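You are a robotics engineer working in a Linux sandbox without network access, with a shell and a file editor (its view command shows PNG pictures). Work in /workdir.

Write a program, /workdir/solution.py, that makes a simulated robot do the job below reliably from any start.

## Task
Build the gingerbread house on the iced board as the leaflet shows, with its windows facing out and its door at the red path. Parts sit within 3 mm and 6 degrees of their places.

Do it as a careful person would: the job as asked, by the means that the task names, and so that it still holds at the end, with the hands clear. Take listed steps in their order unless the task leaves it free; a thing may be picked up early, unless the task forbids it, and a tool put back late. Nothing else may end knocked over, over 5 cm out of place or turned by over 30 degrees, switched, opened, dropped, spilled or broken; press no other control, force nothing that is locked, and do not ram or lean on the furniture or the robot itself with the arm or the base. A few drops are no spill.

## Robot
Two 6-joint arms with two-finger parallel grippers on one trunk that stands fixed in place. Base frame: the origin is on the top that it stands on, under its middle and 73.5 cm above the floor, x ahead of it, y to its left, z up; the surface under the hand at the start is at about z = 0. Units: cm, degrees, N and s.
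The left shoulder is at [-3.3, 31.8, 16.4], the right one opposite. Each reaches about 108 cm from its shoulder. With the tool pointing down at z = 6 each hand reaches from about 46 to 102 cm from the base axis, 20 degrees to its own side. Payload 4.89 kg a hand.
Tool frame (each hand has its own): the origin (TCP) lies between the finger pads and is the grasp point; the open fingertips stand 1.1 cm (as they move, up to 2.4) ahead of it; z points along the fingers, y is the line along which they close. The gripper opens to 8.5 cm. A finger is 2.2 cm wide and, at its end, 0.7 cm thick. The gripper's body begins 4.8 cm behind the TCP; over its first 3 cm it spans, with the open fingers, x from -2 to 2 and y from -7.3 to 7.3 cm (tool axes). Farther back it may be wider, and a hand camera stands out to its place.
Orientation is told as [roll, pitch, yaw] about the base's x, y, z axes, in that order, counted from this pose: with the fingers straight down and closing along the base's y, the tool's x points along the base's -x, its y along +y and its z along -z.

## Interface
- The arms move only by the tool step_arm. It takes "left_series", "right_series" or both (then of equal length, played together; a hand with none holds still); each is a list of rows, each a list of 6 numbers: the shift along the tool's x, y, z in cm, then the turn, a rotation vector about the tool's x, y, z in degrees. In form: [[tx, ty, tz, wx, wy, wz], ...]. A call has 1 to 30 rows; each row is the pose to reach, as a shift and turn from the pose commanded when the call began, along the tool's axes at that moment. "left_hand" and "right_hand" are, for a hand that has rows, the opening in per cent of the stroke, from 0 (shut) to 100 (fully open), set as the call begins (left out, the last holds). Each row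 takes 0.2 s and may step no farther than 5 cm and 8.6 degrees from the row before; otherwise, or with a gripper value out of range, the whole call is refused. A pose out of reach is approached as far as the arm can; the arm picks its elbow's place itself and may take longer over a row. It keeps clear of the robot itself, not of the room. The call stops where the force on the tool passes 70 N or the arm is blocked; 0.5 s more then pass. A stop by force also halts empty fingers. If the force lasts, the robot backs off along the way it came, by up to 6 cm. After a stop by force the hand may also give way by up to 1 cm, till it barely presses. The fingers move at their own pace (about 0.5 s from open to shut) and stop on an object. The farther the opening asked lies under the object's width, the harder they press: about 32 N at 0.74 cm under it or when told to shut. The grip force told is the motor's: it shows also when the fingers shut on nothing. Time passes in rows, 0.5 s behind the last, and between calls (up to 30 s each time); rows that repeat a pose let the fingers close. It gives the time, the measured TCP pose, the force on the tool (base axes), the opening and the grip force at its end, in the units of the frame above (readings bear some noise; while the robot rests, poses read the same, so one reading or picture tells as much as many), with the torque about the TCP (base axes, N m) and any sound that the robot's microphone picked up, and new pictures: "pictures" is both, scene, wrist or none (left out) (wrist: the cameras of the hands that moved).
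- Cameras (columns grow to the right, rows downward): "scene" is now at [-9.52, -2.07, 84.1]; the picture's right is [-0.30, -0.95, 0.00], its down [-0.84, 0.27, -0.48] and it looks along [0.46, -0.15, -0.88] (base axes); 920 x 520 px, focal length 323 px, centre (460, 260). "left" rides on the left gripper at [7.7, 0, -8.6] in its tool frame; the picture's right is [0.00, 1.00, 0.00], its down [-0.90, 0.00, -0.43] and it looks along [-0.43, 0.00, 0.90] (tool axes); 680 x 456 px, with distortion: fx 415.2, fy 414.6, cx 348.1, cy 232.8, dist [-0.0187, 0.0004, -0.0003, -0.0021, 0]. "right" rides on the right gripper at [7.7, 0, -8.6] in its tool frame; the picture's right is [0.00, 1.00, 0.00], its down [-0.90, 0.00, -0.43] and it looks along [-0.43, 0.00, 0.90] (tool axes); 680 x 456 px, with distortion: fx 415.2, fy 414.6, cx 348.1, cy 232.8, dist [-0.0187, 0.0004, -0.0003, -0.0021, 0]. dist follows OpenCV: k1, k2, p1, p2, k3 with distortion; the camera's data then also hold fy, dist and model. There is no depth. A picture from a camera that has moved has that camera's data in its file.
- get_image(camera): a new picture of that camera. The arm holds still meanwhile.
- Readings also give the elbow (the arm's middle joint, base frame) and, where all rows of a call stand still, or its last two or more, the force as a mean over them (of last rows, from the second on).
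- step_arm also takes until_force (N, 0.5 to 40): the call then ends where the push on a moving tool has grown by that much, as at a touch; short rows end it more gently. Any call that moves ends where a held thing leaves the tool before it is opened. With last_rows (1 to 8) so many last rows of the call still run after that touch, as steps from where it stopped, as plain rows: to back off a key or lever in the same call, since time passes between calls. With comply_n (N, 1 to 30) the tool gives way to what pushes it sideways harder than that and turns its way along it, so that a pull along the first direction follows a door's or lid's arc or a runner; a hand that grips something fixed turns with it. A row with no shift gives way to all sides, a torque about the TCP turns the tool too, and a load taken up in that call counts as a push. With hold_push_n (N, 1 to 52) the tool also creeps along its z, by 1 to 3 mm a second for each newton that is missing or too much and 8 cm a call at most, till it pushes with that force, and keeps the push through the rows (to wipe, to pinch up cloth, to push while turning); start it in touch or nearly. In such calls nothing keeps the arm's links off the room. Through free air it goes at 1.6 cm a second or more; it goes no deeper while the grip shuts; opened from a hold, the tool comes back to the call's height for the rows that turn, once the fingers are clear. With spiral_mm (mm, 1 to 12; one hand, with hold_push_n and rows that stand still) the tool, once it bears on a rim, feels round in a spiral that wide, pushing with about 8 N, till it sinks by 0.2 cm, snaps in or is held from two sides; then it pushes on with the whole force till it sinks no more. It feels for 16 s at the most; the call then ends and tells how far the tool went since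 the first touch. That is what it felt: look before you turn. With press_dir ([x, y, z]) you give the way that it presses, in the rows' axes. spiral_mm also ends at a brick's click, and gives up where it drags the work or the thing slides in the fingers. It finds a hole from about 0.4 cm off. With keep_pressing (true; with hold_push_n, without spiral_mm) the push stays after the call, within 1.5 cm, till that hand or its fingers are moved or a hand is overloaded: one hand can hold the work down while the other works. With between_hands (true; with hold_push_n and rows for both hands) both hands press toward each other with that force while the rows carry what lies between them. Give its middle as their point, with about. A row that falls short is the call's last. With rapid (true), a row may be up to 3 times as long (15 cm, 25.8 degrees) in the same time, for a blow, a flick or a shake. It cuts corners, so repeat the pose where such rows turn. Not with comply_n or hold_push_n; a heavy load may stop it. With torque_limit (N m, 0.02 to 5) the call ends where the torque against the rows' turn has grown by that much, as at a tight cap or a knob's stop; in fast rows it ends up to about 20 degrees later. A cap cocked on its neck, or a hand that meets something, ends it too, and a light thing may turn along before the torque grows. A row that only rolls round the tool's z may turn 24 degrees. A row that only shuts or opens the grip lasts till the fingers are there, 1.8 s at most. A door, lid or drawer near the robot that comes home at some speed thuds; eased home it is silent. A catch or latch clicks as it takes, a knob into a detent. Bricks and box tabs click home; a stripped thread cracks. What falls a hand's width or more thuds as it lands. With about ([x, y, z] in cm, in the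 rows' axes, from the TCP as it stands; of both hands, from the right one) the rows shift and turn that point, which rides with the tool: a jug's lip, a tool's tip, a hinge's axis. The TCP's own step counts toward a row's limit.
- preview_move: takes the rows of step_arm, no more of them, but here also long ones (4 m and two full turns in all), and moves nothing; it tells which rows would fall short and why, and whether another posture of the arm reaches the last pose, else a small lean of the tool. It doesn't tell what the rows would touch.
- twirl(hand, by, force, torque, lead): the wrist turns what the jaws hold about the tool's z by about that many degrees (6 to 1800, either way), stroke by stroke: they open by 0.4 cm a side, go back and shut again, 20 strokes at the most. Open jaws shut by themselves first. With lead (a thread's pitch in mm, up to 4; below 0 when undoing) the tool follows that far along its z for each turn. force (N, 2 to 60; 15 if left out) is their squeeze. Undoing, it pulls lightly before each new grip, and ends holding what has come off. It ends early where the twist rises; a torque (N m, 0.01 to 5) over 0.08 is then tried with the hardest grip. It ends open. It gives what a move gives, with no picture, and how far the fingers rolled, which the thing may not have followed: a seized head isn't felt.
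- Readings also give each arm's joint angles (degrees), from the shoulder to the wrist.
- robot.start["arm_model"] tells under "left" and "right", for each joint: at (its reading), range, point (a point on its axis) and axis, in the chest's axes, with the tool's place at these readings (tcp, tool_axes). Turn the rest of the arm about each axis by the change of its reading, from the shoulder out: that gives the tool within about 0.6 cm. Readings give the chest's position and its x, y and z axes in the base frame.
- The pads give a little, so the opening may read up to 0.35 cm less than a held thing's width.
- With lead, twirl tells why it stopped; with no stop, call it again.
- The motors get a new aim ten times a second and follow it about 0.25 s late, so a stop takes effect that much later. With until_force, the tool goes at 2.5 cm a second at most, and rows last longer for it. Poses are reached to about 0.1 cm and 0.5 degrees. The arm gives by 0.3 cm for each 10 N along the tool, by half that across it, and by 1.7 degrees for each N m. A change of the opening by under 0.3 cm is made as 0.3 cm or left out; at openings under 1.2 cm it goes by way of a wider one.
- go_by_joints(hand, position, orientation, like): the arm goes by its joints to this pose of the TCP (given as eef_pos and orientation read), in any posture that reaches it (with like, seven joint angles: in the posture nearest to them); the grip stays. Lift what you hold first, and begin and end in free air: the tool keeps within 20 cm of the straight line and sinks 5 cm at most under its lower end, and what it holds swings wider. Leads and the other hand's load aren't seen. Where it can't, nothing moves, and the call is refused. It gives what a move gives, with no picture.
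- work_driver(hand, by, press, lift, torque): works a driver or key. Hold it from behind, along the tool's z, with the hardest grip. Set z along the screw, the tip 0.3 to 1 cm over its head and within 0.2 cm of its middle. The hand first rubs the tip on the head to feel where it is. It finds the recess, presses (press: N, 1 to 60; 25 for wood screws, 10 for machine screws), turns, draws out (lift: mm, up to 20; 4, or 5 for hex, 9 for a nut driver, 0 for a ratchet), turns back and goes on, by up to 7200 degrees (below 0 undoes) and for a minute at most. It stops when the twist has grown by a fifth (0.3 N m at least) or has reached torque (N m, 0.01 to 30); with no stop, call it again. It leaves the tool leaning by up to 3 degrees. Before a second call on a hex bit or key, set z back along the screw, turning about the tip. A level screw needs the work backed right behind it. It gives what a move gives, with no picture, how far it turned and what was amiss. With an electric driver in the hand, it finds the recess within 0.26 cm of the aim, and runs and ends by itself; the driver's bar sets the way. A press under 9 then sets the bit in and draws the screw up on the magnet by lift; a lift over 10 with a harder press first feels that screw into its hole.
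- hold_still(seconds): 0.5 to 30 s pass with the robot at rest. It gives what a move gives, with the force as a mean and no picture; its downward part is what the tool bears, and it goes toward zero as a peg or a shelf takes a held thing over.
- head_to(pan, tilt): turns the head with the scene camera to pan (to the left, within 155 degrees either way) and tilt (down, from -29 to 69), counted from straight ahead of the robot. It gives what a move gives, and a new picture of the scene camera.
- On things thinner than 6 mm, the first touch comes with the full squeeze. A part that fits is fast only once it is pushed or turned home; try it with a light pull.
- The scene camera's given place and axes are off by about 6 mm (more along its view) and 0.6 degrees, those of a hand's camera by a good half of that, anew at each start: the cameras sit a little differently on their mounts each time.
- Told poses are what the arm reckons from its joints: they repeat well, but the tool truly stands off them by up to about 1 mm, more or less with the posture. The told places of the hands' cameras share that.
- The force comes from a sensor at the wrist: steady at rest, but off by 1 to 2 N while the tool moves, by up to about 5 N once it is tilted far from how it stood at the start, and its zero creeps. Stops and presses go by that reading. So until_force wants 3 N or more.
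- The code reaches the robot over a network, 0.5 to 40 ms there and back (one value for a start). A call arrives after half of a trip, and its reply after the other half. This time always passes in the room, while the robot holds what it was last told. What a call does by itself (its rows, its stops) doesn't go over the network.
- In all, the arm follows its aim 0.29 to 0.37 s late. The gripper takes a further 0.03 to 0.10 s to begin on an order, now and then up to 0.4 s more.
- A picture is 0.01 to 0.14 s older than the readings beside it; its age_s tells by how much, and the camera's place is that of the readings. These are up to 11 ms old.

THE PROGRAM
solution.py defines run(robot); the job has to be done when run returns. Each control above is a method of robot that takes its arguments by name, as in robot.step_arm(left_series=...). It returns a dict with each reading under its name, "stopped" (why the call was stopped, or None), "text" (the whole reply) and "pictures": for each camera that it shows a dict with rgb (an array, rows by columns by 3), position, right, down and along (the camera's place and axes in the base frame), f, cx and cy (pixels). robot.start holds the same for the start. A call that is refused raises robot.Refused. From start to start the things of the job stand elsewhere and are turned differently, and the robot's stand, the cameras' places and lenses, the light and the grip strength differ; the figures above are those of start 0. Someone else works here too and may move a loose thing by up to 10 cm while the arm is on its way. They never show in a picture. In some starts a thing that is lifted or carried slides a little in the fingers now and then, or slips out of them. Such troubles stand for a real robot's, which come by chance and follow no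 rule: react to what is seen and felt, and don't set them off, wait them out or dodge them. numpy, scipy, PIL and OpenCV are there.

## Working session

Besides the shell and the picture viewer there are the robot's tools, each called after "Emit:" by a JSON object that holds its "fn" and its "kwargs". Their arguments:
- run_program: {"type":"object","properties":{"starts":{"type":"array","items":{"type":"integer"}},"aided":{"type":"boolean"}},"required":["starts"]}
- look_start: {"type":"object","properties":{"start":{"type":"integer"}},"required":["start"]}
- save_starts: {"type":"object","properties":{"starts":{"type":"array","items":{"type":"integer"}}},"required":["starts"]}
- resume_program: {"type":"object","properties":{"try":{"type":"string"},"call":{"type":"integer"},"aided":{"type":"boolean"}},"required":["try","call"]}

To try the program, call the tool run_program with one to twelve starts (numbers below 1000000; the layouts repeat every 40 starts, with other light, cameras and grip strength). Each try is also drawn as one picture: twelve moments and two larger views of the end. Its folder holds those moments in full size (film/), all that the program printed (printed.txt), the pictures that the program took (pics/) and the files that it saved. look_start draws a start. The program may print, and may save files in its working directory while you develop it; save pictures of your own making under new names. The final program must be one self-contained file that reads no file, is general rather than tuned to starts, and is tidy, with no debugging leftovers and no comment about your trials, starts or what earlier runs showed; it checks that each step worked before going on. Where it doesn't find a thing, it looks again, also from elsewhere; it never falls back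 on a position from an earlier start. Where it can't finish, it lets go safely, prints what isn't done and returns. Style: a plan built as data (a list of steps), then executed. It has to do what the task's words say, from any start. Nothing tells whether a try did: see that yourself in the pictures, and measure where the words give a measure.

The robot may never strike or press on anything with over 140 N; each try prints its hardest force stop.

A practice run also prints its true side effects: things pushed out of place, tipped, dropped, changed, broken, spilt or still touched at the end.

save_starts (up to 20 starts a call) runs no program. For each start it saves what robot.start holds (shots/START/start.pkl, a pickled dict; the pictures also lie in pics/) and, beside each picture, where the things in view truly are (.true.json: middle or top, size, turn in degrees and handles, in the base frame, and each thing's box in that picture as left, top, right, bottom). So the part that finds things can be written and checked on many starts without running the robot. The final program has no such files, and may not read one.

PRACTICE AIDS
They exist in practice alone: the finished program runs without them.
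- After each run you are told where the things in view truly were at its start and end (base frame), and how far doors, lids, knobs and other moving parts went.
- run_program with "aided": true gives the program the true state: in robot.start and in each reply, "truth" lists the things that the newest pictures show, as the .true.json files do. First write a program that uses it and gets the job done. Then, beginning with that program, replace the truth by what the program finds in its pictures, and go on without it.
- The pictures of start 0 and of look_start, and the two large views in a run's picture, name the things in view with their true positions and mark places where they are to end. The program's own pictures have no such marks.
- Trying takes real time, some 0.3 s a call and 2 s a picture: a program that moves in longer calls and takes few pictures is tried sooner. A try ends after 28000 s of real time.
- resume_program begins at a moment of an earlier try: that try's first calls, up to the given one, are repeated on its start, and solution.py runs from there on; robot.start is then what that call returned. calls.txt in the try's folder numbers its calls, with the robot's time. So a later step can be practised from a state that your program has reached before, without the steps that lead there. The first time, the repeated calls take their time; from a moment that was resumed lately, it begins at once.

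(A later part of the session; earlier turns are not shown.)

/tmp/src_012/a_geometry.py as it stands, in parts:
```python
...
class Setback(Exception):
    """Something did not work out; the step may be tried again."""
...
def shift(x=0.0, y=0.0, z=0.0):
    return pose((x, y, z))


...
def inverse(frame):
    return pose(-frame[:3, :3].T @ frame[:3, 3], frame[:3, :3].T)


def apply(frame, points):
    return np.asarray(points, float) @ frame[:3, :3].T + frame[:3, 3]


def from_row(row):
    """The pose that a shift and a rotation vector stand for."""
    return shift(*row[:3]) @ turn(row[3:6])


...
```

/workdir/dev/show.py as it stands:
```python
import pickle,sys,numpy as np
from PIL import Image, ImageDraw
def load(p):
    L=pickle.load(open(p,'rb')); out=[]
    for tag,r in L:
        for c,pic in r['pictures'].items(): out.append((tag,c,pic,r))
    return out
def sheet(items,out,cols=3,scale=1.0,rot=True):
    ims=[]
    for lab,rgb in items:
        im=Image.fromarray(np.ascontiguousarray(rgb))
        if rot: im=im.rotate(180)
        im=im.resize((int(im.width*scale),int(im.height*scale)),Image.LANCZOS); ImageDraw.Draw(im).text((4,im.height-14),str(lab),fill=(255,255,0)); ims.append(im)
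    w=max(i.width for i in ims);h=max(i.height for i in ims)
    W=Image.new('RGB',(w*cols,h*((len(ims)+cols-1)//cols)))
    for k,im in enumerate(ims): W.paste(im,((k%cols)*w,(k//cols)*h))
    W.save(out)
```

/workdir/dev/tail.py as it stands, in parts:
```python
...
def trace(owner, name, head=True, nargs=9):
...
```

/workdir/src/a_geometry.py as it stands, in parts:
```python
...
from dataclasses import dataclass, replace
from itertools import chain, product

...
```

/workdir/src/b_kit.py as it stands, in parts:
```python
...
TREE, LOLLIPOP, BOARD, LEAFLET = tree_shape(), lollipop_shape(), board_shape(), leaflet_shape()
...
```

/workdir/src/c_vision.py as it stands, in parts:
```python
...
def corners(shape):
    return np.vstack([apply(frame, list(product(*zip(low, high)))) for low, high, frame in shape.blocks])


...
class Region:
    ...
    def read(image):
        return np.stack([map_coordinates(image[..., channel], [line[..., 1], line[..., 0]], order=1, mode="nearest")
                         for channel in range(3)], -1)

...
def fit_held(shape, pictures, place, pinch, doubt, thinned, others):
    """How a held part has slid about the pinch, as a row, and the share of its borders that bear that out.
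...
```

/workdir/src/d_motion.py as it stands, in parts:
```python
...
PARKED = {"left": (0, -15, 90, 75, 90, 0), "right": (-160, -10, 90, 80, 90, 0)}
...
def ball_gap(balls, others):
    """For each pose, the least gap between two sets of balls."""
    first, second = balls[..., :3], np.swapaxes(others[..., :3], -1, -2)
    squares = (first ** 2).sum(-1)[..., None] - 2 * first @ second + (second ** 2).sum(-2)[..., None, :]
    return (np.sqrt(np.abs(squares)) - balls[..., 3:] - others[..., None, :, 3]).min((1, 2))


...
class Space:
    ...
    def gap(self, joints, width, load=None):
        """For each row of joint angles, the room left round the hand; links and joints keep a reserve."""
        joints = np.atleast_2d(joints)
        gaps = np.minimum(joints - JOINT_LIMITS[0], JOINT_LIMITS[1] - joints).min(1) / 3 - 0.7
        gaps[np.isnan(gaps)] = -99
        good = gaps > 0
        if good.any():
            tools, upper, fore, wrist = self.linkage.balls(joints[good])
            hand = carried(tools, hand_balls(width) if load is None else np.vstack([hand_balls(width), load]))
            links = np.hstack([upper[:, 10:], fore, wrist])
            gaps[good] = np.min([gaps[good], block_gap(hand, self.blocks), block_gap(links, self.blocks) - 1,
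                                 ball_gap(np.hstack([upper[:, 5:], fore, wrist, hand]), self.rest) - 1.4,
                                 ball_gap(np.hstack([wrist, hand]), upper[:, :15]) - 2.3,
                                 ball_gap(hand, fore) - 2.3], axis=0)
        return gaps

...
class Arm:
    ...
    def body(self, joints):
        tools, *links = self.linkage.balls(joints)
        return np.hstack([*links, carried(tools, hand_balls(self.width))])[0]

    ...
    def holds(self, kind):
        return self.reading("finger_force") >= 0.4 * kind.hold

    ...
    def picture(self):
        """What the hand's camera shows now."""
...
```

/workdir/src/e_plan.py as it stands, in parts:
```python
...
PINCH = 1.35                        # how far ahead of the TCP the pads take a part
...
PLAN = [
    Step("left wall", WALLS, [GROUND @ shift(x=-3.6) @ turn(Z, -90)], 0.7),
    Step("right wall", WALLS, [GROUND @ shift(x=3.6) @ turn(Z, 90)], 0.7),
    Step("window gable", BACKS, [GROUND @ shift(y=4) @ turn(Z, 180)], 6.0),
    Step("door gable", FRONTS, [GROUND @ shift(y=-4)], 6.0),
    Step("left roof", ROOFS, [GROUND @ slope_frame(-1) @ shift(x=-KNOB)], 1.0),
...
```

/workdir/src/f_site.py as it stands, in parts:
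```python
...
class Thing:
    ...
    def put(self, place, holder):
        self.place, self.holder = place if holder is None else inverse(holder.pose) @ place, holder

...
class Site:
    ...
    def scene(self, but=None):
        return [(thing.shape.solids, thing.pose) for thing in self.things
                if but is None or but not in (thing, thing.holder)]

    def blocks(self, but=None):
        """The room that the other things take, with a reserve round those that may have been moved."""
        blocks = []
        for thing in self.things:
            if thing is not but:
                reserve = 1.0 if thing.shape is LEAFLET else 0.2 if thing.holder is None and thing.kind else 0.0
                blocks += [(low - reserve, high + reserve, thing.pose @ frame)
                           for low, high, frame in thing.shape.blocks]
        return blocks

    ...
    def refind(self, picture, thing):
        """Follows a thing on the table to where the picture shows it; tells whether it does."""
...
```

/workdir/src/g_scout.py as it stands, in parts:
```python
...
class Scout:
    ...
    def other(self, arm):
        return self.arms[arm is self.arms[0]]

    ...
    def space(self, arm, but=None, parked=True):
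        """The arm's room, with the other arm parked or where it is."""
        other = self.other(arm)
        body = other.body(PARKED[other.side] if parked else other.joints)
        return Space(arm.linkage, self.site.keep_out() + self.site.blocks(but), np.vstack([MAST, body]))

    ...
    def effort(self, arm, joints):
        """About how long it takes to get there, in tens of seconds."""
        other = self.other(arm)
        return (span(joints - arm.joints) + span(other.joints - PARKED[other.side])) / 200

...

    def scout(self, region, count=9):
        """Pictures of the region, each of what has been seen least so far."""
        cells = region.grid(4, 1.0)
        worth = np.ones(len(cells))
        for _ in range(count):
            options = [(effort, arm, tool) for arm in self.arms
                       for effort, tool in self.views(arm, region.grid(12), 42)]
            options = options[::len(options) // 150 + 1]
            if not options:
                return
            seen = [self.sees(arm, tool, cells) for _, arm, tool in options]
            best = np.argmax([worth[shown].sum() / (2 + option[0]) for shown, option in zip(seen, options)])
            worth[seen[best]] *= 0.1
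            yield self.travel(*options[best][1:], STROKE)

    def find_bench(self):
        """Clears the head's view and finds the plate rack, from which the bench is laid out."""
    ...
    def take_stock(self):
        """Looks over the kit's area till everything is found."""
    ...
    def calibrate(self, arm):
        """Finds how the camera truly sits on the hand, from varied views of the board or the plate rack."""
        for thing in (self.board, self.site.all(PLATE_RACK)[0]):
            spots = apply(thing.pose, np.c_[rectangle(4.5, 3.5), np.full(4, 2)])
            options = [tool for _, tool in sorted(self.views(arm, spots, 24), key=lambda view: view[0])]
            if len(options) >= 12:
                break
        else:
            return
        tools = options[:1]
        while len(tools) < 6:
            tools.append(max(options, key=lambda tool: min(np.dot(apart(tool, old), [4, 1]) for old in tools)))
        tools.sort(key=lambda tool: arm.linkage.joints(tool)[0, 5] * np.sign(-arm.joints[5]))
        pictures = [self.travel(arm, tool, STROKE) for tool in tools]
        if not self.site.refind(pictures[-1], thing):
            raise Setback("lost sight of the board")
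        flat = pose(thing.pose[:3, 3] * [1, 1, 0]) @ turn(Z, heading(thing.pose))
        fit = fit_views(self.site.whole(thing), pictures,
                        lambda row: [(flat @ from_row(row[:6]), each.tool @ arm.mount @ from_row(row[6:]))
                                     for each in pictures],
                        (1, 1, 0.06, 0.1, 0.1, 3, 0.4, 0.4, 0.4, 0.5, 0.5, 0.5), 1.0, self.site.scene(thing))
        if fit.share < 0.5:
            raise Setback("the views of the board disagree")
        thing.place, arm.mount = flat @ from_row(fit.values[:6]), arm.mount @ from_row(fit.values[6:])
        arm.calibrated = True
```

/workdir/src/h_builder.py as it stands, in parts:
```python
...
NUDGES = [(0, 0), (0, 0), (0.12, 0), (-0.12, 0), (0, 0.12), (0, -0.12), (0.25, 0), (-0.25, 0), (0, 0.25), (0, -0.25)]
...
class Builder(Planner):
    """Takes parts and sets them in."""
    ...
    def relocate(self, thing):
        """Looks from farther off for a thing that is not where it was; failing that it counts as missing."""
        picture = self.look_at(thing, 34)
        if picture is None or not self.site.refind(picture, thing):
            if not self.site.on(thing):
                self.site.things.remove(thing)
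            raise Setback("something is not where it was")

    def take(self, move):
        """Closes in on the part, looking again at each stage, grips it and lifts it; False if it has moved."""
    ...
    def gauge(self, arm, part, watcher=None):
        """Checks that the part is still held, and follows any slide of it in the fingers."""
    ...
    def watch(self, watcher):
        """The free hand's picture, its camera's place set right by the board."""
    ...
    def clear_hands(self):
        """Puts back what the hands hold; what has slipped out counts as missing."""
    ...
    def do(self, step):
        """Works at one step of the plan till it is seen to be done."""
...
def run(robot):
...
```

```bash
cd /workdir && cat src/h_builder.py dev/tail.py dev/mk.sh dev/tr.sh
```

```text
# ------------------------------------------------------------------ building

BACK_OFF = 7.5                      # from a grasp to where the hand looks at it
HOVER = 1.5                         # from a seat's mouth to where the part waits over it
NUDGES = [(0, 0), (0, 0), (0.12, 0), (-0.12, 0), (0, 0.12), (0, -0.12), (0.25, 0), (-0.25, 0), (0, 0.25), (0, -0.25)]


@dataclass
class Move:
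    """One way to carry a part to a new place."""
    cost: float
    arm: Arm
    part: Thing
    grasp: np.ndarray
    goal: np.ndarray


class Planner(Scout):
    """Chooses the arm, the grasp and the place for each move."""

    def costs(self, arm, part, place, depth):
        """For each grasp, how tight it is to take or leave the part there, stuck in that deep."""
        kind, space, way = part.kind, self.space(arm, part), place[:3, 2] if depth else Z
        tools = place @ np.array([grasp for _, grasp in kind.grasps])
        gaps, home = np.full(len(tools), 9.0), arm.linkage.joints(tools)
        stations = [(tools @ shift(z=-back), kind.thickness + 2) for back in np.linspace(0, BACK_OFF, 4)]
        stations += [(pose(out * way) @ tools, kind.thickness) for out in np.linspace(1, depth + 2, 3)]
        for poses, width in stations:
            good = gaps > 0
            if good.any():
                joints = arm.linkage.joints(poses)
                gaps[good] = np.minimum(gaps[good], space.gap(joints[good], width))
                gaps[~(np.abs(joints - home).max(1) < 40)] = -1
        stretch = np.nan_to_num(np.maximum(0, 45 - home[:, 2]) / 15)
        return np.where(gaps > 0, 3 * np.maximum(0, 1 - gaps) + stretch, np.inf)

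    def best_move(self, part, start, goals, depth, arms):
        """The cheapest way to take the part from one pose to any of the goals, else None."""
        moves = []
        for arm in arms:
            taking = self.costs(arm, part, start, part.depth) + [cost for cost, _ in part.kind.grasps]
            for goal in goals if np.isfinite(taking).any() else ():
                costs = taking + self.costs(arm, part, goal, depth)
                for index in np.flatnonzero(np.isfinite(costs)):
                    grasp = part.kind.grasps[index][1]
                    first, last = arm.linkage.joints([start @ grasp, goal @ grasp])
                    effort = self.effort(arm, first) + np.abs(last - first).max() / 200
                    moves.append(Move(costs[index] + effort, arm, part, grasp, goal))
        return min(moves, key=lambda move: move.cost, default=None)

    def free_places(self, part, near):
        """Poses in which the part could lie on a clear spot of the table, the nearest first."""
        spots = Region(self.site.bench, (-8, -36), (52, 10)).grid(3)
        points = np.c_[spots, np.zeros(len(spots))][:, None]
        reach = np.linalg.norm(corners(part.shape), axis=1).max()
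        blocks = [(low - 9 * Z, high + 9 * Z, frame) for low, high, frame in self.space(self.arms[0], part).blocks]
        robot = np.vstack([self.space(arm).rest for arm in self.arms])
        spots = spots[(block_gap(points + [0, 0, 8, 0], blocks) > reach + 2) & (ball_gap(points, robot) > reach + 6)]
        return [pose(spot) @ turn(Z, yaw) @ part.kind.rest
                for spot in spots[np.argsort(np.linalg.norm(spots - near, axis=1))][:60:2] for yaw in range(0, 360, 45)]

    def choose(self, step):
        """The next move toward this step: into the seat, or else to a spot from which that can be done."""
        parts = [part for part in self.site.all(step.kind.shape) if not part.done]
        parts = [part for part in parts if part.holder is self.board] or parts
        seats = [self.board.pose @ seat for seat in step.seats]
        sure = [arm for arm in self.arms if arm.calibrated]
        moves = [self.best_move(part, part.pose, seats, step.depth, sure) for part in parts]
        if any(moves):
            return min(filter(None, moves), key=lambda move: move.cost), True
        for part in parts if step.kind.rest is not None else ():
            for place in self.free_places(part, (part.middle + self.board.middle) / 2):
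                move = self.best_move(part, part.pose, [place], 0, self.arms)
                if move and self.best_move(part, place, seats, step.depth, sure):
                    return move, False
        raise Setback(f"found no way to reach the {step.kind.name}")

    def lookout(self, arm, part, goal):
        """A pose from which the free hand's camera shows how the held part sits in the fingers, else None."""
        watcher, tool = self.other(arm), goal @ inverse(part.place)
        stations = arm.linkage.joints([arm.tool, tool, tool @ shift(z=-BACK_OFF)])
        space = self.space(watcher)
        space.rest = np.vstack([MAST, *map(arm.body, stations)])
        others, options = self.site.scene(part) + arm.cover(), []
        for distance in (24, 32, 42):
            for effort, view in self.views(watcher, [part.middle], distance, (-15, -30, -45), space):
                picture = watcher.view_from(view)
                facing = abs(picture.camera[:3, 2] @ arm.tool[:3, 1])
                if facing > 0.35 * (part.kind.thickness < 1):
                    count = len(borders(picture, part.shape, part.pose, others)[0])
                    options += [(count * (0.3 + facing) / (2 + effort), view)] * (count >= 10)
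        for _, view in sorted(options, key=lambda option: -option[0])[:12:3]:
            if space.route(watcher.joints, watcher.linkage.joints(view)[0], STROKE) is not None:
                return view
        return None


class Builder(Planner):
    """Takes parts and sets them in."""

    def sight(self, picture, part):
        """Brings the part's pose up to date; gives how far that changed it."""
        before = part.pose
        if part.holder is not None:
            self.site.refind(picture, part.holder)
            place = self.site.measure([picture], part, (0.15, 0.05, 0.02, 0.4, 0.1, 0.4), 0.25)
            if place is not None:
                part.put(place, part.holder)
        elif not self.site.refind(picture, part):
            self.relocate(part)
            return np.inf, np.inf
        if part.shape is LOLLIPOP and part.holder is None:      # it looks alike all round its stick
            stick = part.pose[:3, 2]
            level = unit(np.cross(Z, stick))
            part.place = pose(part.pose[:3, 3], np.c_[level, np.cross(stick, level), stick])
        return apart(before, part.pose)

    def relocate(self, thing):
        """Looks from farther off for a thing that is not where it was; failing that it counts as missing."""
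        picture = self.look_at(thing, 34)
        if picture is None or not self.site.refind(picture, thing):
            if not self.site.on(thing):
                self.site.things.remove(thing)
            raise Setback("something is not where it was")

    def take(self, move):
        """Closes in on the part, looking again at each stage, grips it and lifts it; False if it has moved."""
        arm, part, kind = move.arm, move.part, move.part.kind
        picture = self.travel(arm, part.pose @ move.grasp @ shift(z=-BACK_OFF), kind.thickness + 2)
        for back, leeway, pace in ((3.6, 1.5, 2.0), (0, 0.3, 0.4), (0, 0.4, 0.2)):
            if (np.array(self.sight(picture, part)) > (leeway, 10)).any():
                return False
            last = pace < 0.3
            way = arm.line(part.pose @ move.grasp @ shift(z=-back), pace)
            if not arm.follow(way, look=not last, **({} if back else {"until_force": 4})):
                arm.back_off(5)
                raise Setback(f"the hand touched something on its way to the {kind.name}")
            picture = None if last else arm.picture()
        for squeeze in kind.squeezes:
            arm.grip(max(kind.thickness + 0.4, 1.3))
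            arm.grip(kind.thickness - squeeze)
            if arm.reading("finger_force") >= kind.hold:
                break
        else:
            self.let_go(arm, kind)
            raise Setback(f"the fingers found no hold on the {kind.name}")
        off = to_row(inverse(arm.tool) @ part.pose @ move.grasp) * kind.play
        lifted = pose((part.depth + 2) * part.way_out) @ arm.tool
        part.home = (part.holder, part.place, part.depth)
        part.place, part.holder = from_row(off) @ inverse(move.grasp), arm
        arm.follow(arm.line(lifted, 0.6), look=True)
        self.gauge(arm, part)
        return True

    def gauge(self, arm, part, watcher=None):
        """Checks that the part is still held, and follows any slide of it in the fingers."""
        if not arm.holds(part.kind):
            raise Setback(f"the {part.kind.name} slipped out of the fingers")
        pictures = [] if watcher is None else [self.watch(watcher)]
        pictures += [arm.picture()] if part.kind.thickness > 1 else []    # its own camera sees a plate edge-on
        if pictures:
            pinch, doubt = arm.tool @ shift(z=PINCH), np.maximum(part.kind.play * [0.3, 0, 0.4, 3, 5, 3], 0.06)
            _, fit = fit_pose(part.shape, pictures, part.pose, doubt, 0.8, self.site.scene(part), pinch)
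            change = pinch @ from_row(fit.values * part.kind.play) @ inverse(pinch)
            points = apply(part.pose, corners(part.shape))
            if fit.share > 0.45 and np.linalg.norm(apply(change, points) - points, axis=1).max() > 0.12:
                part.put(change @ part.pose, arm)

    def watch(self, watcher):
        """The free hand's picture, its camera's place set right by the board."""
        picture = watcher.picture()
        picture.cover = picture.cover + self.other(watcher).cover()
        seen = self.site.measure([picture], self.board, (0.15, 0.15, 0.12, 0.15, 0.15, 0.3), 0.3)
        if seen is not None:
            picture.camera = self.board.pose @ inverse(seen) @ picture.camera
        return picture

    def let_go(self, arm, kind):
        arm.grip(kind.thickness + 1.4)
        arm.back_off(BACK_OFF)

    def lower(self, arm, part, goal, way, heights):
        """Lowers the part through these heights over the goal, up to a touch; gives the height that is left."""
        poses = [pose(height * way) @ goal @ inverse(part.place) for height in heights]
        arm.follow(poses, until_force=3.5 if part.kind.hold < 5 else 6)
        return (part.pose[:3, 3] - goal[:3, 3]) @ way

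    def lay_down(self, arm, part, goal):
        self.travel(arm, shift(z=2) @ goal @ inverse(part.place))
        self.gauge(arm, part)
        self.lower(arm, part, goal, Z, np.r_[1.6, 1.2, 0.8, np.arange(0.5, 0, -0.08)])
        part.put(goal, None)
        part.depth = 0
        self.let_go(arm, part.kind)

    def hover(self, arm, part, holder, seat, depth):
        """Brings the part over its seat, in two stages and with a look at each."""
        for height in (depth + HOVER + 3, depth + HOVER):
            before = holder.pose
            picture = self.travel(arm, holder.pose @ seat @ shift(z=height) @ inverse(part.place))
            self.gauge(arm, part)
            if not self.site.refind(picture, holder) and height == depth + HOVER:
                raise Setback(f"the {part.kind.name}'s seat is out of sight")
        if apart(before, holder.pose)[0] > 0.8:
            raise Setback(f"the {part.kind.name}'s seat has moved")

    def seat(self, arm, part, holder, seat, depth):
        """Sets the held part into its seat on the board or in a rack and lets go; gives a picture of it."""
        self.hover(arm, part, holder, seat, depth)
        goal, watcher = holder.pose @ seat, self.other(arm)
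        lookout = self.lookout(arm, part, goal)
        if lookout is None:
            watcher = None
        else:
            self.drive(watcher, watcher.linkage.joints(lookout)[0], STROKE, look=True)
        height, heights = depth + HOVER, creep(depth)
        for nudge in NUDGES:
            self.gauge(arm, part, watcher)
            aim = goal @ shift(*nudge)
            arm.follow(arm.line(aim @ shift(z=height) @ inverse(part.place), 0.3))
            left = self.lower(arm, part, aim, goal[:3, 2], heights[heights < height])
            if left < 0.2 and arm.holds(part.kind):
                break
            height = min(left + 0.45, depth + HOVER)
            arm.follow(arm.line(aim @ shift(z=height) @ inverse(part.place), 0.2))
        else:
            arm.follow(arm.line(goal @ shift(z=depth + HOVER) @ inverse(part.place), 0.3))
            raise Setback(f"the {part.kind.name} does not go in")
        part.put(goal, holder)
        part.depth = depth
        self.let_go(arm, part.kind)
        own = [arm.picture()]
        return own if watcher is None else own + [self.watch(watcher)]

    def sits(self, part, pictures):
        """Whether the pictures show the part in its seat; if they show it beside that, it is noted there."""
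        doubt = (0.2, 0.2, 0.25, 3, 3, 3)
        place = self.site.measure(pictures, part, doubt, 0.5)
        for distance in (22, 30) if place is None else ():
            picture = self.look_at(part, distance, (-20, -35))
            if picture is not None and self.site.refind(picture, part.holder):
                place = self.site.measure([picture], part, np.multiply(doubt, 2), 1.0)
            if place is not None:
                break
        if place is None:
            self.site.things.remove(part)
            raise Setback(f"the {part.kind.name} is not on the board")
        if (np.array(part.offset(place)) < (0.3, 6)).all():
            return True
        part.put(place, part.holder)
        return False

    def clear_hands(self):
        """Puts back what the hands hold; what has slipped out counts as missing."""
        for arm in self.arms:
            part = self.load(arm)
            if part is None:
                continue
            if not arm.holds(part.kind):
                self.site.things.remove(part)
            elif part.kind.rest is None:
                self.seat(arm, part, *part.home)
            else:
                joints = [(arm.linkage.joints(place @ inverse(part.place)), place)
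                          for place in self.free_places(part, part.middle)]
                space = self.space(arm, part)
                places = [place for angles, place in joints if space.gap(angles, part.kind.thickness + 2)[0] > 0.3]
                if not places:
                    raise Setback(f"found no place for the {part.kind.name}")
                self.lay_down(arm, part, min(places[:24], key=lambda place: apart(place, part.pose)[1]))

    def do(self, step):
        """Works at one step of the plan till it is seen to be done."""
        for _ in range(8):
            try:
                self.clear_hands()
                self.take_stock()
                move, final = self.choose(step)
                seat = inverse(self.board.pose) @ move.goal
                if not self.take(move):
                    continue
                if not final:
                    self.lay_down(move.arm, move.part, move.goal)
                elif self.sits(move.part, self.seat(move.arm, move.part, self.board, seat, step.depth)):
                    move.part.done = True
                    return
            except Setback as setback:
                print(f"{step.name}: {setback}")
        raise Setback(f"gave up on the {step.name}")


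def creep(depth):
    """Heights by which to lower a part into a seat that deep: slowly at the seat's mouth and near its floor."""
    heights = [depth + HOVER]
    while heights[-1] > 0:
        slow = abs(heights[-1] - depth) < 0.45 or heights[-1] < 1.1
        heights.append(max(heights[-1] - (0.07 if slow else 0.2), 0))
    return np.array(heights)


def run(robot):
    builder = Builder(robot)
    builder.find_bench()
    builder.take_stock()
    for arm in sorted(builder.arms, key=lambda arm: builder.effort(arm, arm.joints)):
        builder.calibrate(arm)
    for step in PLAN:
        builder.do(step)
    for arm in builder.arms:
        builder.park(arm)


# ---- dev logging
import pickle, time, traceback, io
np.set_printoptions(precision=2, suppress=True, linewidth=200)
LOG, TXT, CALLS, B = [], [], [0], []
NAME = {WALL: 'gingerbread wall', BOARD: 'iced stone board', DOOR_GABLE: 'door gable', WINDOW_GABLE: 'window gable', ROOF: 'gingerbread roof',
        WAFER: 'pink ridge wafer', CHIMNEY: 'red chimney', TREE: 'biscuit tree', LOLLIPOP: 'orange lollipop', LEAFLET: 'gingerbread leaflet',
        PLATE_RACK: 'plate rack', TREE_RACK: 'tree rack'}
STACK = []
def note(*a, loud=False):
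    s = f"[{CALLS[0]} {B[0].link.state['clock']:.0f}s] " + ' '.join(str(x) for x in a); TXT.append('  ' * len(STACK) + s)
    if loud: print(s)
def brief(x):
    if isinstance(x, np.ndarray) and x.shape == (4, 4): return f"<{x[0,3]:.2f},{x[1,3]:.2f},{x[2,3]:.2f} h{heading(x):.1f} t{np.degrees(np.arccos(np.clip(abs(x[2,2]),0,1))):.1f}>"
    if isinstance(x, Thing): return NAME[x.shape]
    if isinstance(x, Shape): return NAME.get(x, 'whole')
    if isinstance(x, Arm): return x.side
    if isinstance(x, (Kind, Step)): return x.name
    if isinstance(x, Move): return f"Move({x.cost:.2f} {x.arm.side} {brief(x.part)} {brief(x.part.pose)} grasp{brief(x.grasp)} to{brief(x.goal)})"
    if isinstance(x, Fit): return f"Fit({x.values} share {x.share:.2f} n{x.count})"
    if isinstance(x, (Picture, Region)): return ''
    if isinstance(x, (tuple, list)): return '(' + ' '.join(brief(y) for y in x) + ')' if len(x) < 7 else '..'
    if isinstance(x, np.ndarray) and x.size > 8: return '..'
    if isinstance(x, float): return f'{x:.2f}'
    return str(x)
def trace(owner, name, head=True, nargs=9):
    g = globals(); f = g[name] if owner is None else getattr(owner, name)
    def w(*a, **k):
        args = ' '.join(brief(x) for x in a[0 if owner is None else 1:][:nargs]); t = time.process_time()
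        if head: note(name, args)
        STACK.append(name)
        try: r = f(*a, **k)
        except Setback as e:
            STACK.pop()
            if not getattr(e, 'told', 0): e.told = 1; note('SETBACK in', name, e)
            raise
        STACK.pop()
        if r is not None or not head: note(name, '' if head else args, '->', brief(r), f'cpu{time.process_time()-t:.1f}' if time.process_time() - t > 1 else '')
        return r
    g.__setitem__(name, w) if owner is None else setattr(owner, name, w)
for n in ('find_bench', 'calibrate', 'look_at'): trace(Scout, n)
for n in [k for k in vars(Builder) if callable(getattr(Builder, k)) and k not in ('lower', 'watch')]: trace(Builder, n)
trace(Builder, 'lower', False); trace(Planner, 'choose', False); trace(Planner, 'lookout', False, 0)
trace(None, 'identify', False, 2); trace(None, 'fit_views', False, 1); trace(Site, 'measure', False, 2)
_fv = fit_views; _raw = _fv.__closure__[[c for c in _fv.__code__.co_freevars].index('f')].cell_contents
def fit_views(*a, **k): return (_raw if STACK and STACK[-1] == 'identify' else _fv)(*a, **k)
_call = Link.call
def call(self, control, **k):
    r = _call(self, control, **k); CALLS[0] += 1; b = B[0]
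    side = 'left' if 'left_series' in k else 'right' if 'right_series' in k else None
    if side and (r['stopped'] or 'out of reach' in r['text'] or 'until_force' in k or side + '_hand' in k and len(k[side + '_series']) <= 2):
        note('  .', side, 'w', r[side + '_grip_width'], 'f', r[side + '_finger_force'], 'F', r[side + '_contact_force'], 'z', r[side + '_eef_pos'][2], (r['stopped'] or '')[:70], 'OUT OF REACH' if 'out of reach' in r['text'] else '')
    for line in r['text'].split('\n'):
        if 'sound' in line.lower() or 'heard' in line.lower(): note('  SOUND', line[:100])
    st = {n: v for n, v in r.items() if n != 'pictures'}
    LOG.append(dict(call=CALLS[0], stack=list(STACK), side=side, args={n: v for n, v in k.items() if 'series' not in n}, state=st,
                    pics={c: {n: (v if n != 'rgb' else cv2.imencode('.png', np.asarray(v))[1]) for n, v in p.items()} for c, p in r['pictures'].items()},
                    mounts={a.side: a.mount for a in b.arms}, tints={a.side: a.table[1] for a in b.arms}, bench=b.site.bench,
                    things=[(NAME[t.shape], t.pose, t.holder.side if isinstance(t.holder, Arm) else NAME[t.holder.shape] if t.holder else None) for t in b.site.things]))
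    if r.get('truth') and side:
        T = r['truth']['things'] if isinstance(r['truth'], dict) else r['truth']
        for part in b.site.on([a for a in b.arms if a.side == side][0]):
            c = corners(part.shape); mid = apply(part.pose, (c.min(0) + c.max(0)) / 2)
            near = [t for t in T if t['name'] == NAME[part.shape]]
            if near:
                t = min(near, key=lambda t: np.linalg.norm(t['centre'] - mid))
                note('  TRUE held off (tool)', (t['centre'] - mid) @ part.holder.tool[:3, :3], 'yaw', t['yaw'], 'tilt', t['tilt'], 'vs', brief(part.pose))
    return r
Link.call = call
_init = Scout.__init__
def init(self, robot): B[:] = [self]; _init(self, robot)
Scout.__init__ = init
_run = run
def run(robot):
    try: _run(robot)
    except Exception as e: print(traceback.format_exc()[-500:] if not isinstance(e, Setback) else '')
    finally:
        print('calls', CALLS[0], 'clock', B[0].link.state['clock'], 'cpu', round(time.process_time()))
        open('trace.txt', 'w').write('\n'.join(TXT)); pickle.dump(LOG, open('log.pkl', 'wb'))
#!/bin/sh
cd /workdir; cat src/*.py "$@" > solution.py && python -c "import solution" && wc -l solution.py
#!/bin/sh
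# trace without the routine lines
grep -v -E "sight  ->|look_at|\] gauge|\] hover|clear_hands|\] take  ->|\] take Move|measure \(\) plate rack|\] sight  [a-z]|identify .*None|\] let_go|f 0\.[01] F|seat  ->" runs/$1/trace.txt | sed -e 's/^ *//' -e 's/fit_views whole -> //' -e 's/gingerbread //g' -e 's/measure () //' -e 's/TRUE held off (tool)/TRUE/' -e 's/stopped in row.*force on.*/touch/' -e 's/iced stone //' -e 's/  */ /g' | cut -c1-${2:-150}
```

```bash
cd /workdir && cat dev/lib.py dev/see.py dev/plan.py dev/t8.py dev/t9.py; ls runs shots | head -120
```

```text
import sys,glob,json,pickle,time,os
for f in sorted(glob.glob('/workdir/src/*.py')): exec(compile(open(f).read(),f,'exec'))
from PIL import Image, ImageDraw
sys.path.insert(0,'/workdir/dev')
from show import load, sheet
np.set_printoptions(precision=3,suppress=True,linewidth=170)
SH={'iced stone board':BOARD,'gingerbread wall':WALL,'door gable':DOOR_GABLE,'window gable':WINDOW_GABLE,'gingerbread roof':ROOF,'pink ridge wafer':WAFER,'red chimney':CHIMNEY,'biscuit tree':TREE,'orange lollipop':LOLLIPOP,'gingerbread leaflet':LEAFLET}
def things(t): return t['things'] if isinstance(t,dict) else t
def start_truth(s):
    out={}
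    for f in glob.glob(f'/workdir/shots/{s}/pics/*.true.json'):
        for t in things(json.load(open(f))): out[(t['name'],tuple(t['centre']))]=t
    return list(out.values())
def tpose(t):
    sh=SH[t['name']]; c=np.array(t['centre'],float)
    if sh is LOLLIPOP: return None
    return pose([c[0],c[1],t['foot_top_z'][0]])@turn(Z,t['yaw'])
def draw(pic,scene,scale=2,box=None,marks=True):
    im=np.clip(pic.rgb,0,255).astype('u1'); im=cv2.resize(im,None,fx=scale,fy=scale,interpolation=cv2.INTER_CUBIC)
    for k,(sh,T) in enumerate(scene):
        P,px,n,a,b=borders(pic,sh,T,[(s.solids,t) for j,(s,t) in enumerate(scene) if j!=k])
        if not len(P): continue
        off,ok=find_borders(pic,px,n,a,b,2)
        for p,o,g in zip(px,off,ok):
            cv2.circle(im,tuple(np.rint((p+.5)*scale-.5).astype(int)),1,(0,255,0) if g and abs(o)<1.2 else (255,0,255),-1)
    if box is not None: im=im[int(box[1]*scale):int(box[3]*scale),int(box[0]*scale):int(box[2]*scale)]
    return im
def crop_box(pic,sh,T,pad=25):
    o=pic.pixels(apply(T,corners(sh))); return np.r_[np.maximum(o.min(0)-pad,0),np.minimum(o.max(0)+pad,pic.size)]
COLS=np.array([(90,130,200),(255,255,255),(60,60,60),(140,70,20),(220,180,110),(255,130,200),(220,0,0),(0,200,0),(255,140,0),(255,255,0)])
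def classmap(p): return (p.chances().astype('f4')@COLS).clip(0,255).astype('u1')
def tool_of(r,side): return pose(r[side+'_eef_pos'],Rotation.from_euler('xyz',r[side+'_orientation'],degrees=True).as_matrix()@DOWN)
def wpic(d,mount=None,tint=None):
    tag,c,pic,r=d; p=Picture(pic); p.tool=tool_of(r,c)
    if mount is not None: p.camera=p.tool@mount
    if tint is not None: p.tint=tint
    p.cover=[(finger_solids(r[c+'_grip_width']),p.tool)]
    return p
SH.update({'plate rack':PLATE_RACK,'tree rack':TREE_RACK})
class Run:
    def __init__(s,name): s.L={e['call']:e for e in pickle.load(open(f'/workdir/runs/{name}/log.pkl','rb'))}
    def pic(s,c):
        e=s.L[c]; side,d=next(iter(e['pics'].items())); d=dict(d,rgb=cv2.imdecode(d['rgb'],1)); p=Picture(d); p.raw=d['rgb']; p.side=side
        if side!='scene':
            n=s.L.get(c+1,e); p.tool=tool_of(e['state'],side); p.camera=p.tool@e['mounts'][side]
            if n['tints'][side] is not None: p.tint=n['tints'][side]
            p.cover=[(finger_solids(e['state'][side+'_grip_width']),p.tool)]
        return p
    def scene(s,c): return [(SH[n],T) for n,T,h in s.L[c]['things']]
    def withpics(s,a=0,b=9999): return [c for c,e in s.L.items() if e['pics'] and a<=c<=b]
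    def truth(s,c):
        t=s.L[c]['state'].get('truth'); return things(t) if t else []
# see.py run [o] calls...   (o: overlay the model)
exec(open('/workdir/dev/lib.py').read())
R=Run(sys.argv[1]); a=sys.argv[2:]; over=a[0]=='o'; a=a[over:]; C=[]
for x in a: C+=R.withpics(*map(int,x.split('-'))) if '-' in x else [int(x)]
ims=[]
for c in C:
    p=R.pic(c); im=draw(p,R.scene(c),1) if over else p.raw
    ims.append((f"{c} {p.side} {'/'.join(R.L[c]['stack'][-2:])}",im if p.side=='scene' else im[::-1,::-1]))
n=len(ims); sheet(ims,'/tmp/a.png',2 if n<=4 else 3 if n<=9 else 4,1.2 if n<=2 else 1 if n<=4 else .8 if n<=9 else .62,False)
exec(open('/workdir/dev/lib.py').read())
class FakeRobot:
    def __init__(s,n): s.start=pickle.load(open(f'/workdir/shots/{n}/start.pkl','rb'))
def set_arm(b,arm,q):
    T=arm.linkage.chain(q)[0][0]; b.link.state[arm.side+'_eef_pos']=T[:3,3]; b.link.state[arm.side+'_orientation']=Rotation.from_matrix(T[:3,:3]@DOWN).as_euler('xyz',degrees=True)
def world(n):
    b=Builder(FakeRobot(n)); T=start_truth(n); S=b.site
    extra=json.load(open('/workdir/dev/layouts.json')) if os.path.exists('/workdir/dev/layouts.json') else {}
    T=extra.get(str(n),T)
    w=min([t['centre'] for t in T if t['name']=='gingerbread wall']); S.bench=shift(w[0]+9,w[1])@turn(Z,-90)
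    for sh,P in ((PLATE_RACK,S.bench),(TREE_RACK,shift(w[0]+20,w[1]-47)@turn(Z,-90))):
        t=Thing(sh,P); S.things+=[t]+[Thing(k.shape,s,t,k,1.2) for k,s in SLOTS[sh]]
    for t in T:
        sh=SH.get(t['name']); kind=next((s.kind for s in PLAN if s.kind.shape is sh),None)
        if sh is LOLLIPOP:
            P=turn(Z,t['yaw']+LOLLY_YAW)@kind.rest; S.things.append(Thing(sh,shift(*t['centre'][:2])@pose(P[:3,2]*[1.6,1.6,0])@P,None,kind))
        elif sh in(BOARD,LEAFLET,ROOF,WAFER,CHIMNEY): S.things.append(Thing(sh,tpose(t),None,kind))
    if not S.all(LEAFLET): S.things.append(Thing(LEAFLET,S.bench@shift(22,24)))
    for a in b.arms:
        set_arm(b,a,PARKED[a.side]); a.calibrated=True
    return b
LOLLY_YAW=0
def tilt(T): return np.degrees(np.arccos(np.clip(-T[2,2],-1,1)))
if __name__=='__main__':
  for n in map(int,sys.argv[1:]):
    b=world(n); out=[]; t0=time.process_time()
    for st in PLAN:
        if not [p for p in b.site.all(st.kind.shape) if p.holder is not b.board]: out.append('-'); continue
        for k in range(2):
            try: m,final=b.choose(st)
            except Setback as e: out.append('FAIL:'+st.name); break
            try:
                set_arm(b,b.other(m.arm),PARKED[b.other(m.arm).side]); q=m.arm.linkage.joints([m.part.pose@m.grasp@shift(z=-7.5),shift(z=3)@m.part.pose@m.grasp,(m.goal@shift(z=st.depth+1.2) if final else shift(z=2)@m.goal)@m.grasp,m.goal@m.grasp@shift(z=-7.5)])
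                r='' if b.space(m.arm).route(m.arm.joints,q[0],4) and b.space(m.arm,m.part).route(q[1],q[2],1.5,load_balls(m.part.shape,inverse(m.grasp))) else 'NOROUTE'
            except Setback: r='NOROUTE'
            if final:
                set_arm(b,m.arm,m.arm.linkage.joints(m.goal@shift(z=st.depth+HOVER)@m.grasp)[0]); b.link.state[m.arm.side+'_grip_width']=st.kind.thickness
                m.part.place,m.part.holder=inverse(m.grasp),m.arm; w=b.other(m.arm); v=b.lookout(m.arm,m.part,m.goal)
                if v is None: r+='!BLIND'
                else:
                    p=w.view_from(v); r+=f"[{len(borders(p,m.part.shape,m.part.pose,b.site.scene(m.part)+m.arm.cover())[0])}]"
                    try: b.space(w,parked=False).route(w.joints,w.linkage.joints(v)[0],STROKE)
                    except Setback: r+='WNOROUTE'
            out.append(f"{'' if final else 'STAGE'}{m.arm.side[0]}{m.cost:.1f}/{tilt(m.part.pose@m.grasp):.0f}{r}")
            set_arm(b,m.arm,q[3]); m.part.put(m.goal,b.board if final else None); m.part.done=final
            if final: break
    print(n,f'{time.process_time()-t0:.0f}s',' '.join(out),flush=True)
exec(open('/workdir/dev/lib.py').read())
KIND={s.kind.shape:s.kind for s in PLAN}
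class FakeArm:
    def __init__(s,e,side): s.linkage=Linkage(side); s.tool=tool_of(e['state'],side); s.width=e['state'][side+'_grip_width']; s.joints=s.linkage.joints(s.tool)[0]
    cover=Arm.cover
def truth_off(R,c,name,sh,T,tool):
    near=[t for t in R.truth(c) if t['name']==name]
    if not near: return None
    cc=corners(sh); mid=apply(T,(cc.min(0)+cc.max(0))/2); t=min(near,key=lambda t:np.linalg.norm(t['centre']-mid))
    return (t['centre']-mid)@tool[:3,:3],t['tilt']
for run in sys.argv[1:]:
    R=Run(run); seen=0; last=None
    for c in R.withpics():
        e=R.L[c]; held=[(i,n,T,h) for i,(n,T,h) in enumerate(e['things']) if h in('left','right')]
        if not held: seen=0; last=None; continue
        i,name,T,side=held[0]; sh=SH[name]; k=KIND[sh]; arm=FakeArm(e,side); p=R.pic(c)
        if p.side==side: last=p; mode='own'
        else: mode='both'
        if seen>=2 or (mode=='own' and seen>=1) or last is None: continue
        seen+=1
        others=[(s.solids,t) for j,(s,t) in enumerate(R.scene(c)) if j!=i]; pics=[last]
        if mode=='both':
            p.cover=p.cover+arm.cover(); bi=[j for j,t in enumerate(e['things']) if t[0]=='iced stone board'][0]; Bp=e['things'][bi][1]
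            whole=loaded(BOARD,[(SH[n],inverse(Bp)@t) for n,t,h in e['things'] if h=='iced stone board'])
            oth=[(SH[n].solids,t) for n,t,h in e['things'] if h!='iced stone board' and n!='iced stone board']
            Q,f=fit_pose(whole,[p],Bp,(0.15,0.15,0.12,0.15,0.15,0.3),.3,oth); p.camera=Bp@inverse(Q)@p.camera
            pics=[p,last]
            if np.abs(last.tool-arm.tool).max()>.05: pics=[p]; mode='w'
        pinch=arm.tool@shift(z=PINCH); out=''
        for P in ([pics,pics[:1]] if mode=='both' else [pics]):
            row,share=fit_held(sh,P,T,pinch,np.maximum(k.play*[.3,0,.4,3,5,3],.06),0.12/k.thickness*(k.hold>5),others)
            T2=pinch@from_row(row*k.play)@inverse(pinch)@T; tr=truth_off(R,c,name,sh,T2,arm.tool)
            out+=f" | {np.round(row,2)[[0,2,3,4,5]]} s{share:.2f} res {np.round(tr[0],2) if tr else ''}"
        print(run[9:],c,name[-6:],mode,out)
exec(open('/workdir/dev/lib.py').read())
R=Run('013_start15'); C=[c for c in R.withpics(118,135)][:9]; sc=[(s.solids,T) for s,T in R.scene(C[0])]
print(C,[t for t in R.truth(C[0]) if 'roof' in t['name']])
reg=Region(R.L[C[0]]['bench'],*KIT_AREA); P=[R.pic(c) for c in C]
ims=[]
for c,p in zip(C,P):
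    s=Surprise(p,sc,reg); im=p.raw.copy(); px=s.patches(COLOUR['brown'])
    for u in px: im[u[1]-1:u[1]+2,u[0]-1:u[0]+2]=(0,255,255)
    ims.append((str(c),im[::-1,::-1]))
sheet(ims,'/tmp/a.png',3,.7,False)
for k in ((0,1,2),(0,3,4),(1,4,5)):
    t=time.process_time(); T,m=seek([P[i] for i in k],ROOF,sc,reg); print(k,m,apply(T,(0,0,1.1)),heading(T),np.degrees(np.arccos(T[2,2])),time.process_time()-t)
runs:
003_start2
004_start0
005_start0
006_start1
006_start10
006_start15
006_start19
006_start26
007_start14
007_start21
007_start22
007_start25
007_start27
007_start6
008_start14
008_start19
009_start0
009_start11
009_start16
009_start31
009_start7
009_start9
010_start0
010_start14
010_start22
011_start0
012_start0
012_start1
012_start10
012_start11
012_start15
012_start3
012_start6
012_start8
013_start0
013_start1
013_start10
013_start11
013_start15
013_start3
013_start6
013_start8

shots:
0
1
10
11
12
13
14
15
16
17
18
19
2
20
21
22
23
24
25
26
27
28
29
3
30
31
32
33
34
35
36
37
38
39
4
5
6
7
8
9
```

```bash
cd /workdir && python - <<'EOF'
import re
def sub(path, old, new):
    s=open(path).read(); assert s.count(old)==1,(path,old,s.count(old)); open(path,'w').write(s.replace(old,new))
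h='src/h_builder.py'; g='src/g_scout.py'; d='src/d_motion.py'; f='src/f_site.py'
s=open(h).read()
a=s.index('    def gauge(self'); b=s.index('    def watch(self')
s=s[:a]+'''    def gauge(self, arm, part, watcher=None, least=0.3):
        """Checks that the part is still held, and follows any slide in the fingers that is larger than the least."""
        kind, pinch = part.kind, arm.tool @ shift(z=PINCH)
        if not arm.holds(kind):
            raise Setback(f"the {kind.name} slipped out of the fingers")
        pictures = [arm.picture()] if watcher is None else [self.watch(watcher), arm.picture()]
        doubt, thinned = np.maximum(kind.play * [0.3, 0, 0.4, 3, 5, 3], 0.06), 0.12 / kind.thickness * (kind.hold > 5)
        row, share = fit_held(part.shape, pictures, part.pose, pinch, doubt, thinned, self.site.scene(part))
        change = pinch @ from_row(row * kind.play) @ inverse(pinch)
        points = apply(part.pose, corners(part.shape))
        least = 0.7 if part.shape is TREE and watcher is None else least    # edge-on, it shows next to nothing
        if share > 0.45 and np.linalg.norm(apply(change, points) - points, axis=1).max() > least:
            part.put(change @ part.pose, arm)

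'''+s[b:]
s=s.replace('''        for nudge in NUDGES:
            self.gauge(arm, part, watcher)
''','''        for attempt, nudge in enumerate(NUDGES):
            self.gauge(arm, part, watcher, 0.3 if watcher is None else 0.0 if attempt else 0.2)
''')
s=s.replace('''                self.clear_hands()
                self.take_stock()
''','''                self.clear_hands()
                self.prepare()
''')
a=s.index('def run(robot):')
s=s[:a]+'''def run(robot):
    builder, undone = Builder(robot), list(PLAN)
    try:
        while undone:
            builder.do(undone[0])
            undone.pop(0)
    except Setback as setback:
        print(f"Stopped: {setback}. Not done: {', '.join(step.name for step in undone)}.")
    builder.withdraw()
'''
s=s.replace('''        raise Setback(f"gave up on the {step.name}")
''','''        raise Setback(f"gave up on the {step.name}")

    def withdraw(self):
        """Empties the hands and moves them clear."""
        for action in [self.clear_hands] + [partial(self.park, arm) for arm in self.arms]:
            try:
                action()
            except Setback as setback:
                print(f"While withdrawing: {setback}.")
''')
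open(h,'w').write(s)
sub('src/a_geometry.py','from itertools import','from functools import partial\nfrom itertools import')
sub(g,'''        if not self.site.refind(pictures[-1], thing):
            raise Setback("lost sight of the board")
''','')
sub(g,'''0.5, 0.5, 0.5), 1.0, self.site.scene(thing))
        if fit.share < 0.5:
            raise Setback("the views of the board disagree")
''','''0.5, 0.5, 0.5), 1.2, self.site.scene(thing))
        if fit.share < 0.5:
            self.relocate(thing)
            raise Setback("the views of the board disagree")
''')
s=open(h).read(); a=s.index('    def relocate(self'); b=s.index('    def take(self'); rel=s[a:b]; open(h,'w').write(s[:a]+s[b:])
sub(g,'    def scout(self',rel+'    def scout(self')
open(g,'a').write('''
    def prepare(self):
        """Makes sure that the bench and the kit are known and that the cameras are calibrated."""
        if self.site.bench is None:
            self.find_bench()
        self.take_stock()
        for arm in sorted(self.arms, key=lambda arm: self.effort(arm, arm.joints)):
            if not arm.calibrated:
                self.calibrate(arm)
''')
sub(f,'''reserve = 1.0 if thing.shape is LEAFLET else 0.2 if thing.holder is None and thing.kind else 0.0''',
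'''loose = thing.holder is None and thing.kind is not None
                reserve = np.array([2.5, 1, 1]) if thing.shape is LEAFLET else 0.2 * loose''')
sub(d,'''ball_gap(np.hstack([wrist, hand]), upper[:, :15]) - 2.3,''','''ball_gap(np.hstack([wrist, hand]), upper[:, :15]) - 2.3,''')
sub(g,'''        body = other.body(PARKED[other.side] if parked else other.joints)
''','''        body = other.body(PARKED[other.side] if parked else other.joints) + [0, 0, 0, 1]
        body[:7, 3] += 1.5                  # the robot itself keeps well off its bases
''')
sub('dev/tail.py',"('find_bench', 'calibrate', 'look_at')","('find_bench', 'calibrate', 'look_at', 'relocate')")
sub('dev/tail.py',"trace(None, 'identify', False, 2);","trace(None, 'identify', False, 2); trace(None, 'fit_held', False, 0);")
sub('dev/tail.py',"STACK[-1] == 'identify'","STACK[-1] in ('identify', 'fit_held', 'seek')")
EOF
dev/mk.sh dev/tail.py && python dev/plan.py 0 8 12 2>&1 | tail
```

```text
1808 solution.py
0 31s l0.6/0[159] l2.4/15[81] l1.2/0[181] l0.3/0[162] l1.3/40[115] l1.6/28[27] l0.6/0[82] l0.6/0[20] l0.9/0[38] r1.1/0[17] STAGEr3.4/30 r1.1/45[22]
8 17s l0.7/0[149] r3.6/15[93] r1.1/0[55] r0.4/0[145] r1.0/40[47] r2.9/10[111] l1.9/0[82] r1.5/0[16] r0.3/0[28] r0.4/0!BLIND -
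12 24s l0.6/0[137] l2.4/15[90] l1.2/0[180] l0.4/0[125] l0.7/40[113] r1.4/40[130] FAIL:ridge wafer l1.1/0[14] l0.9/0[41] r1.1/0[13] r4.9/69[19]
```

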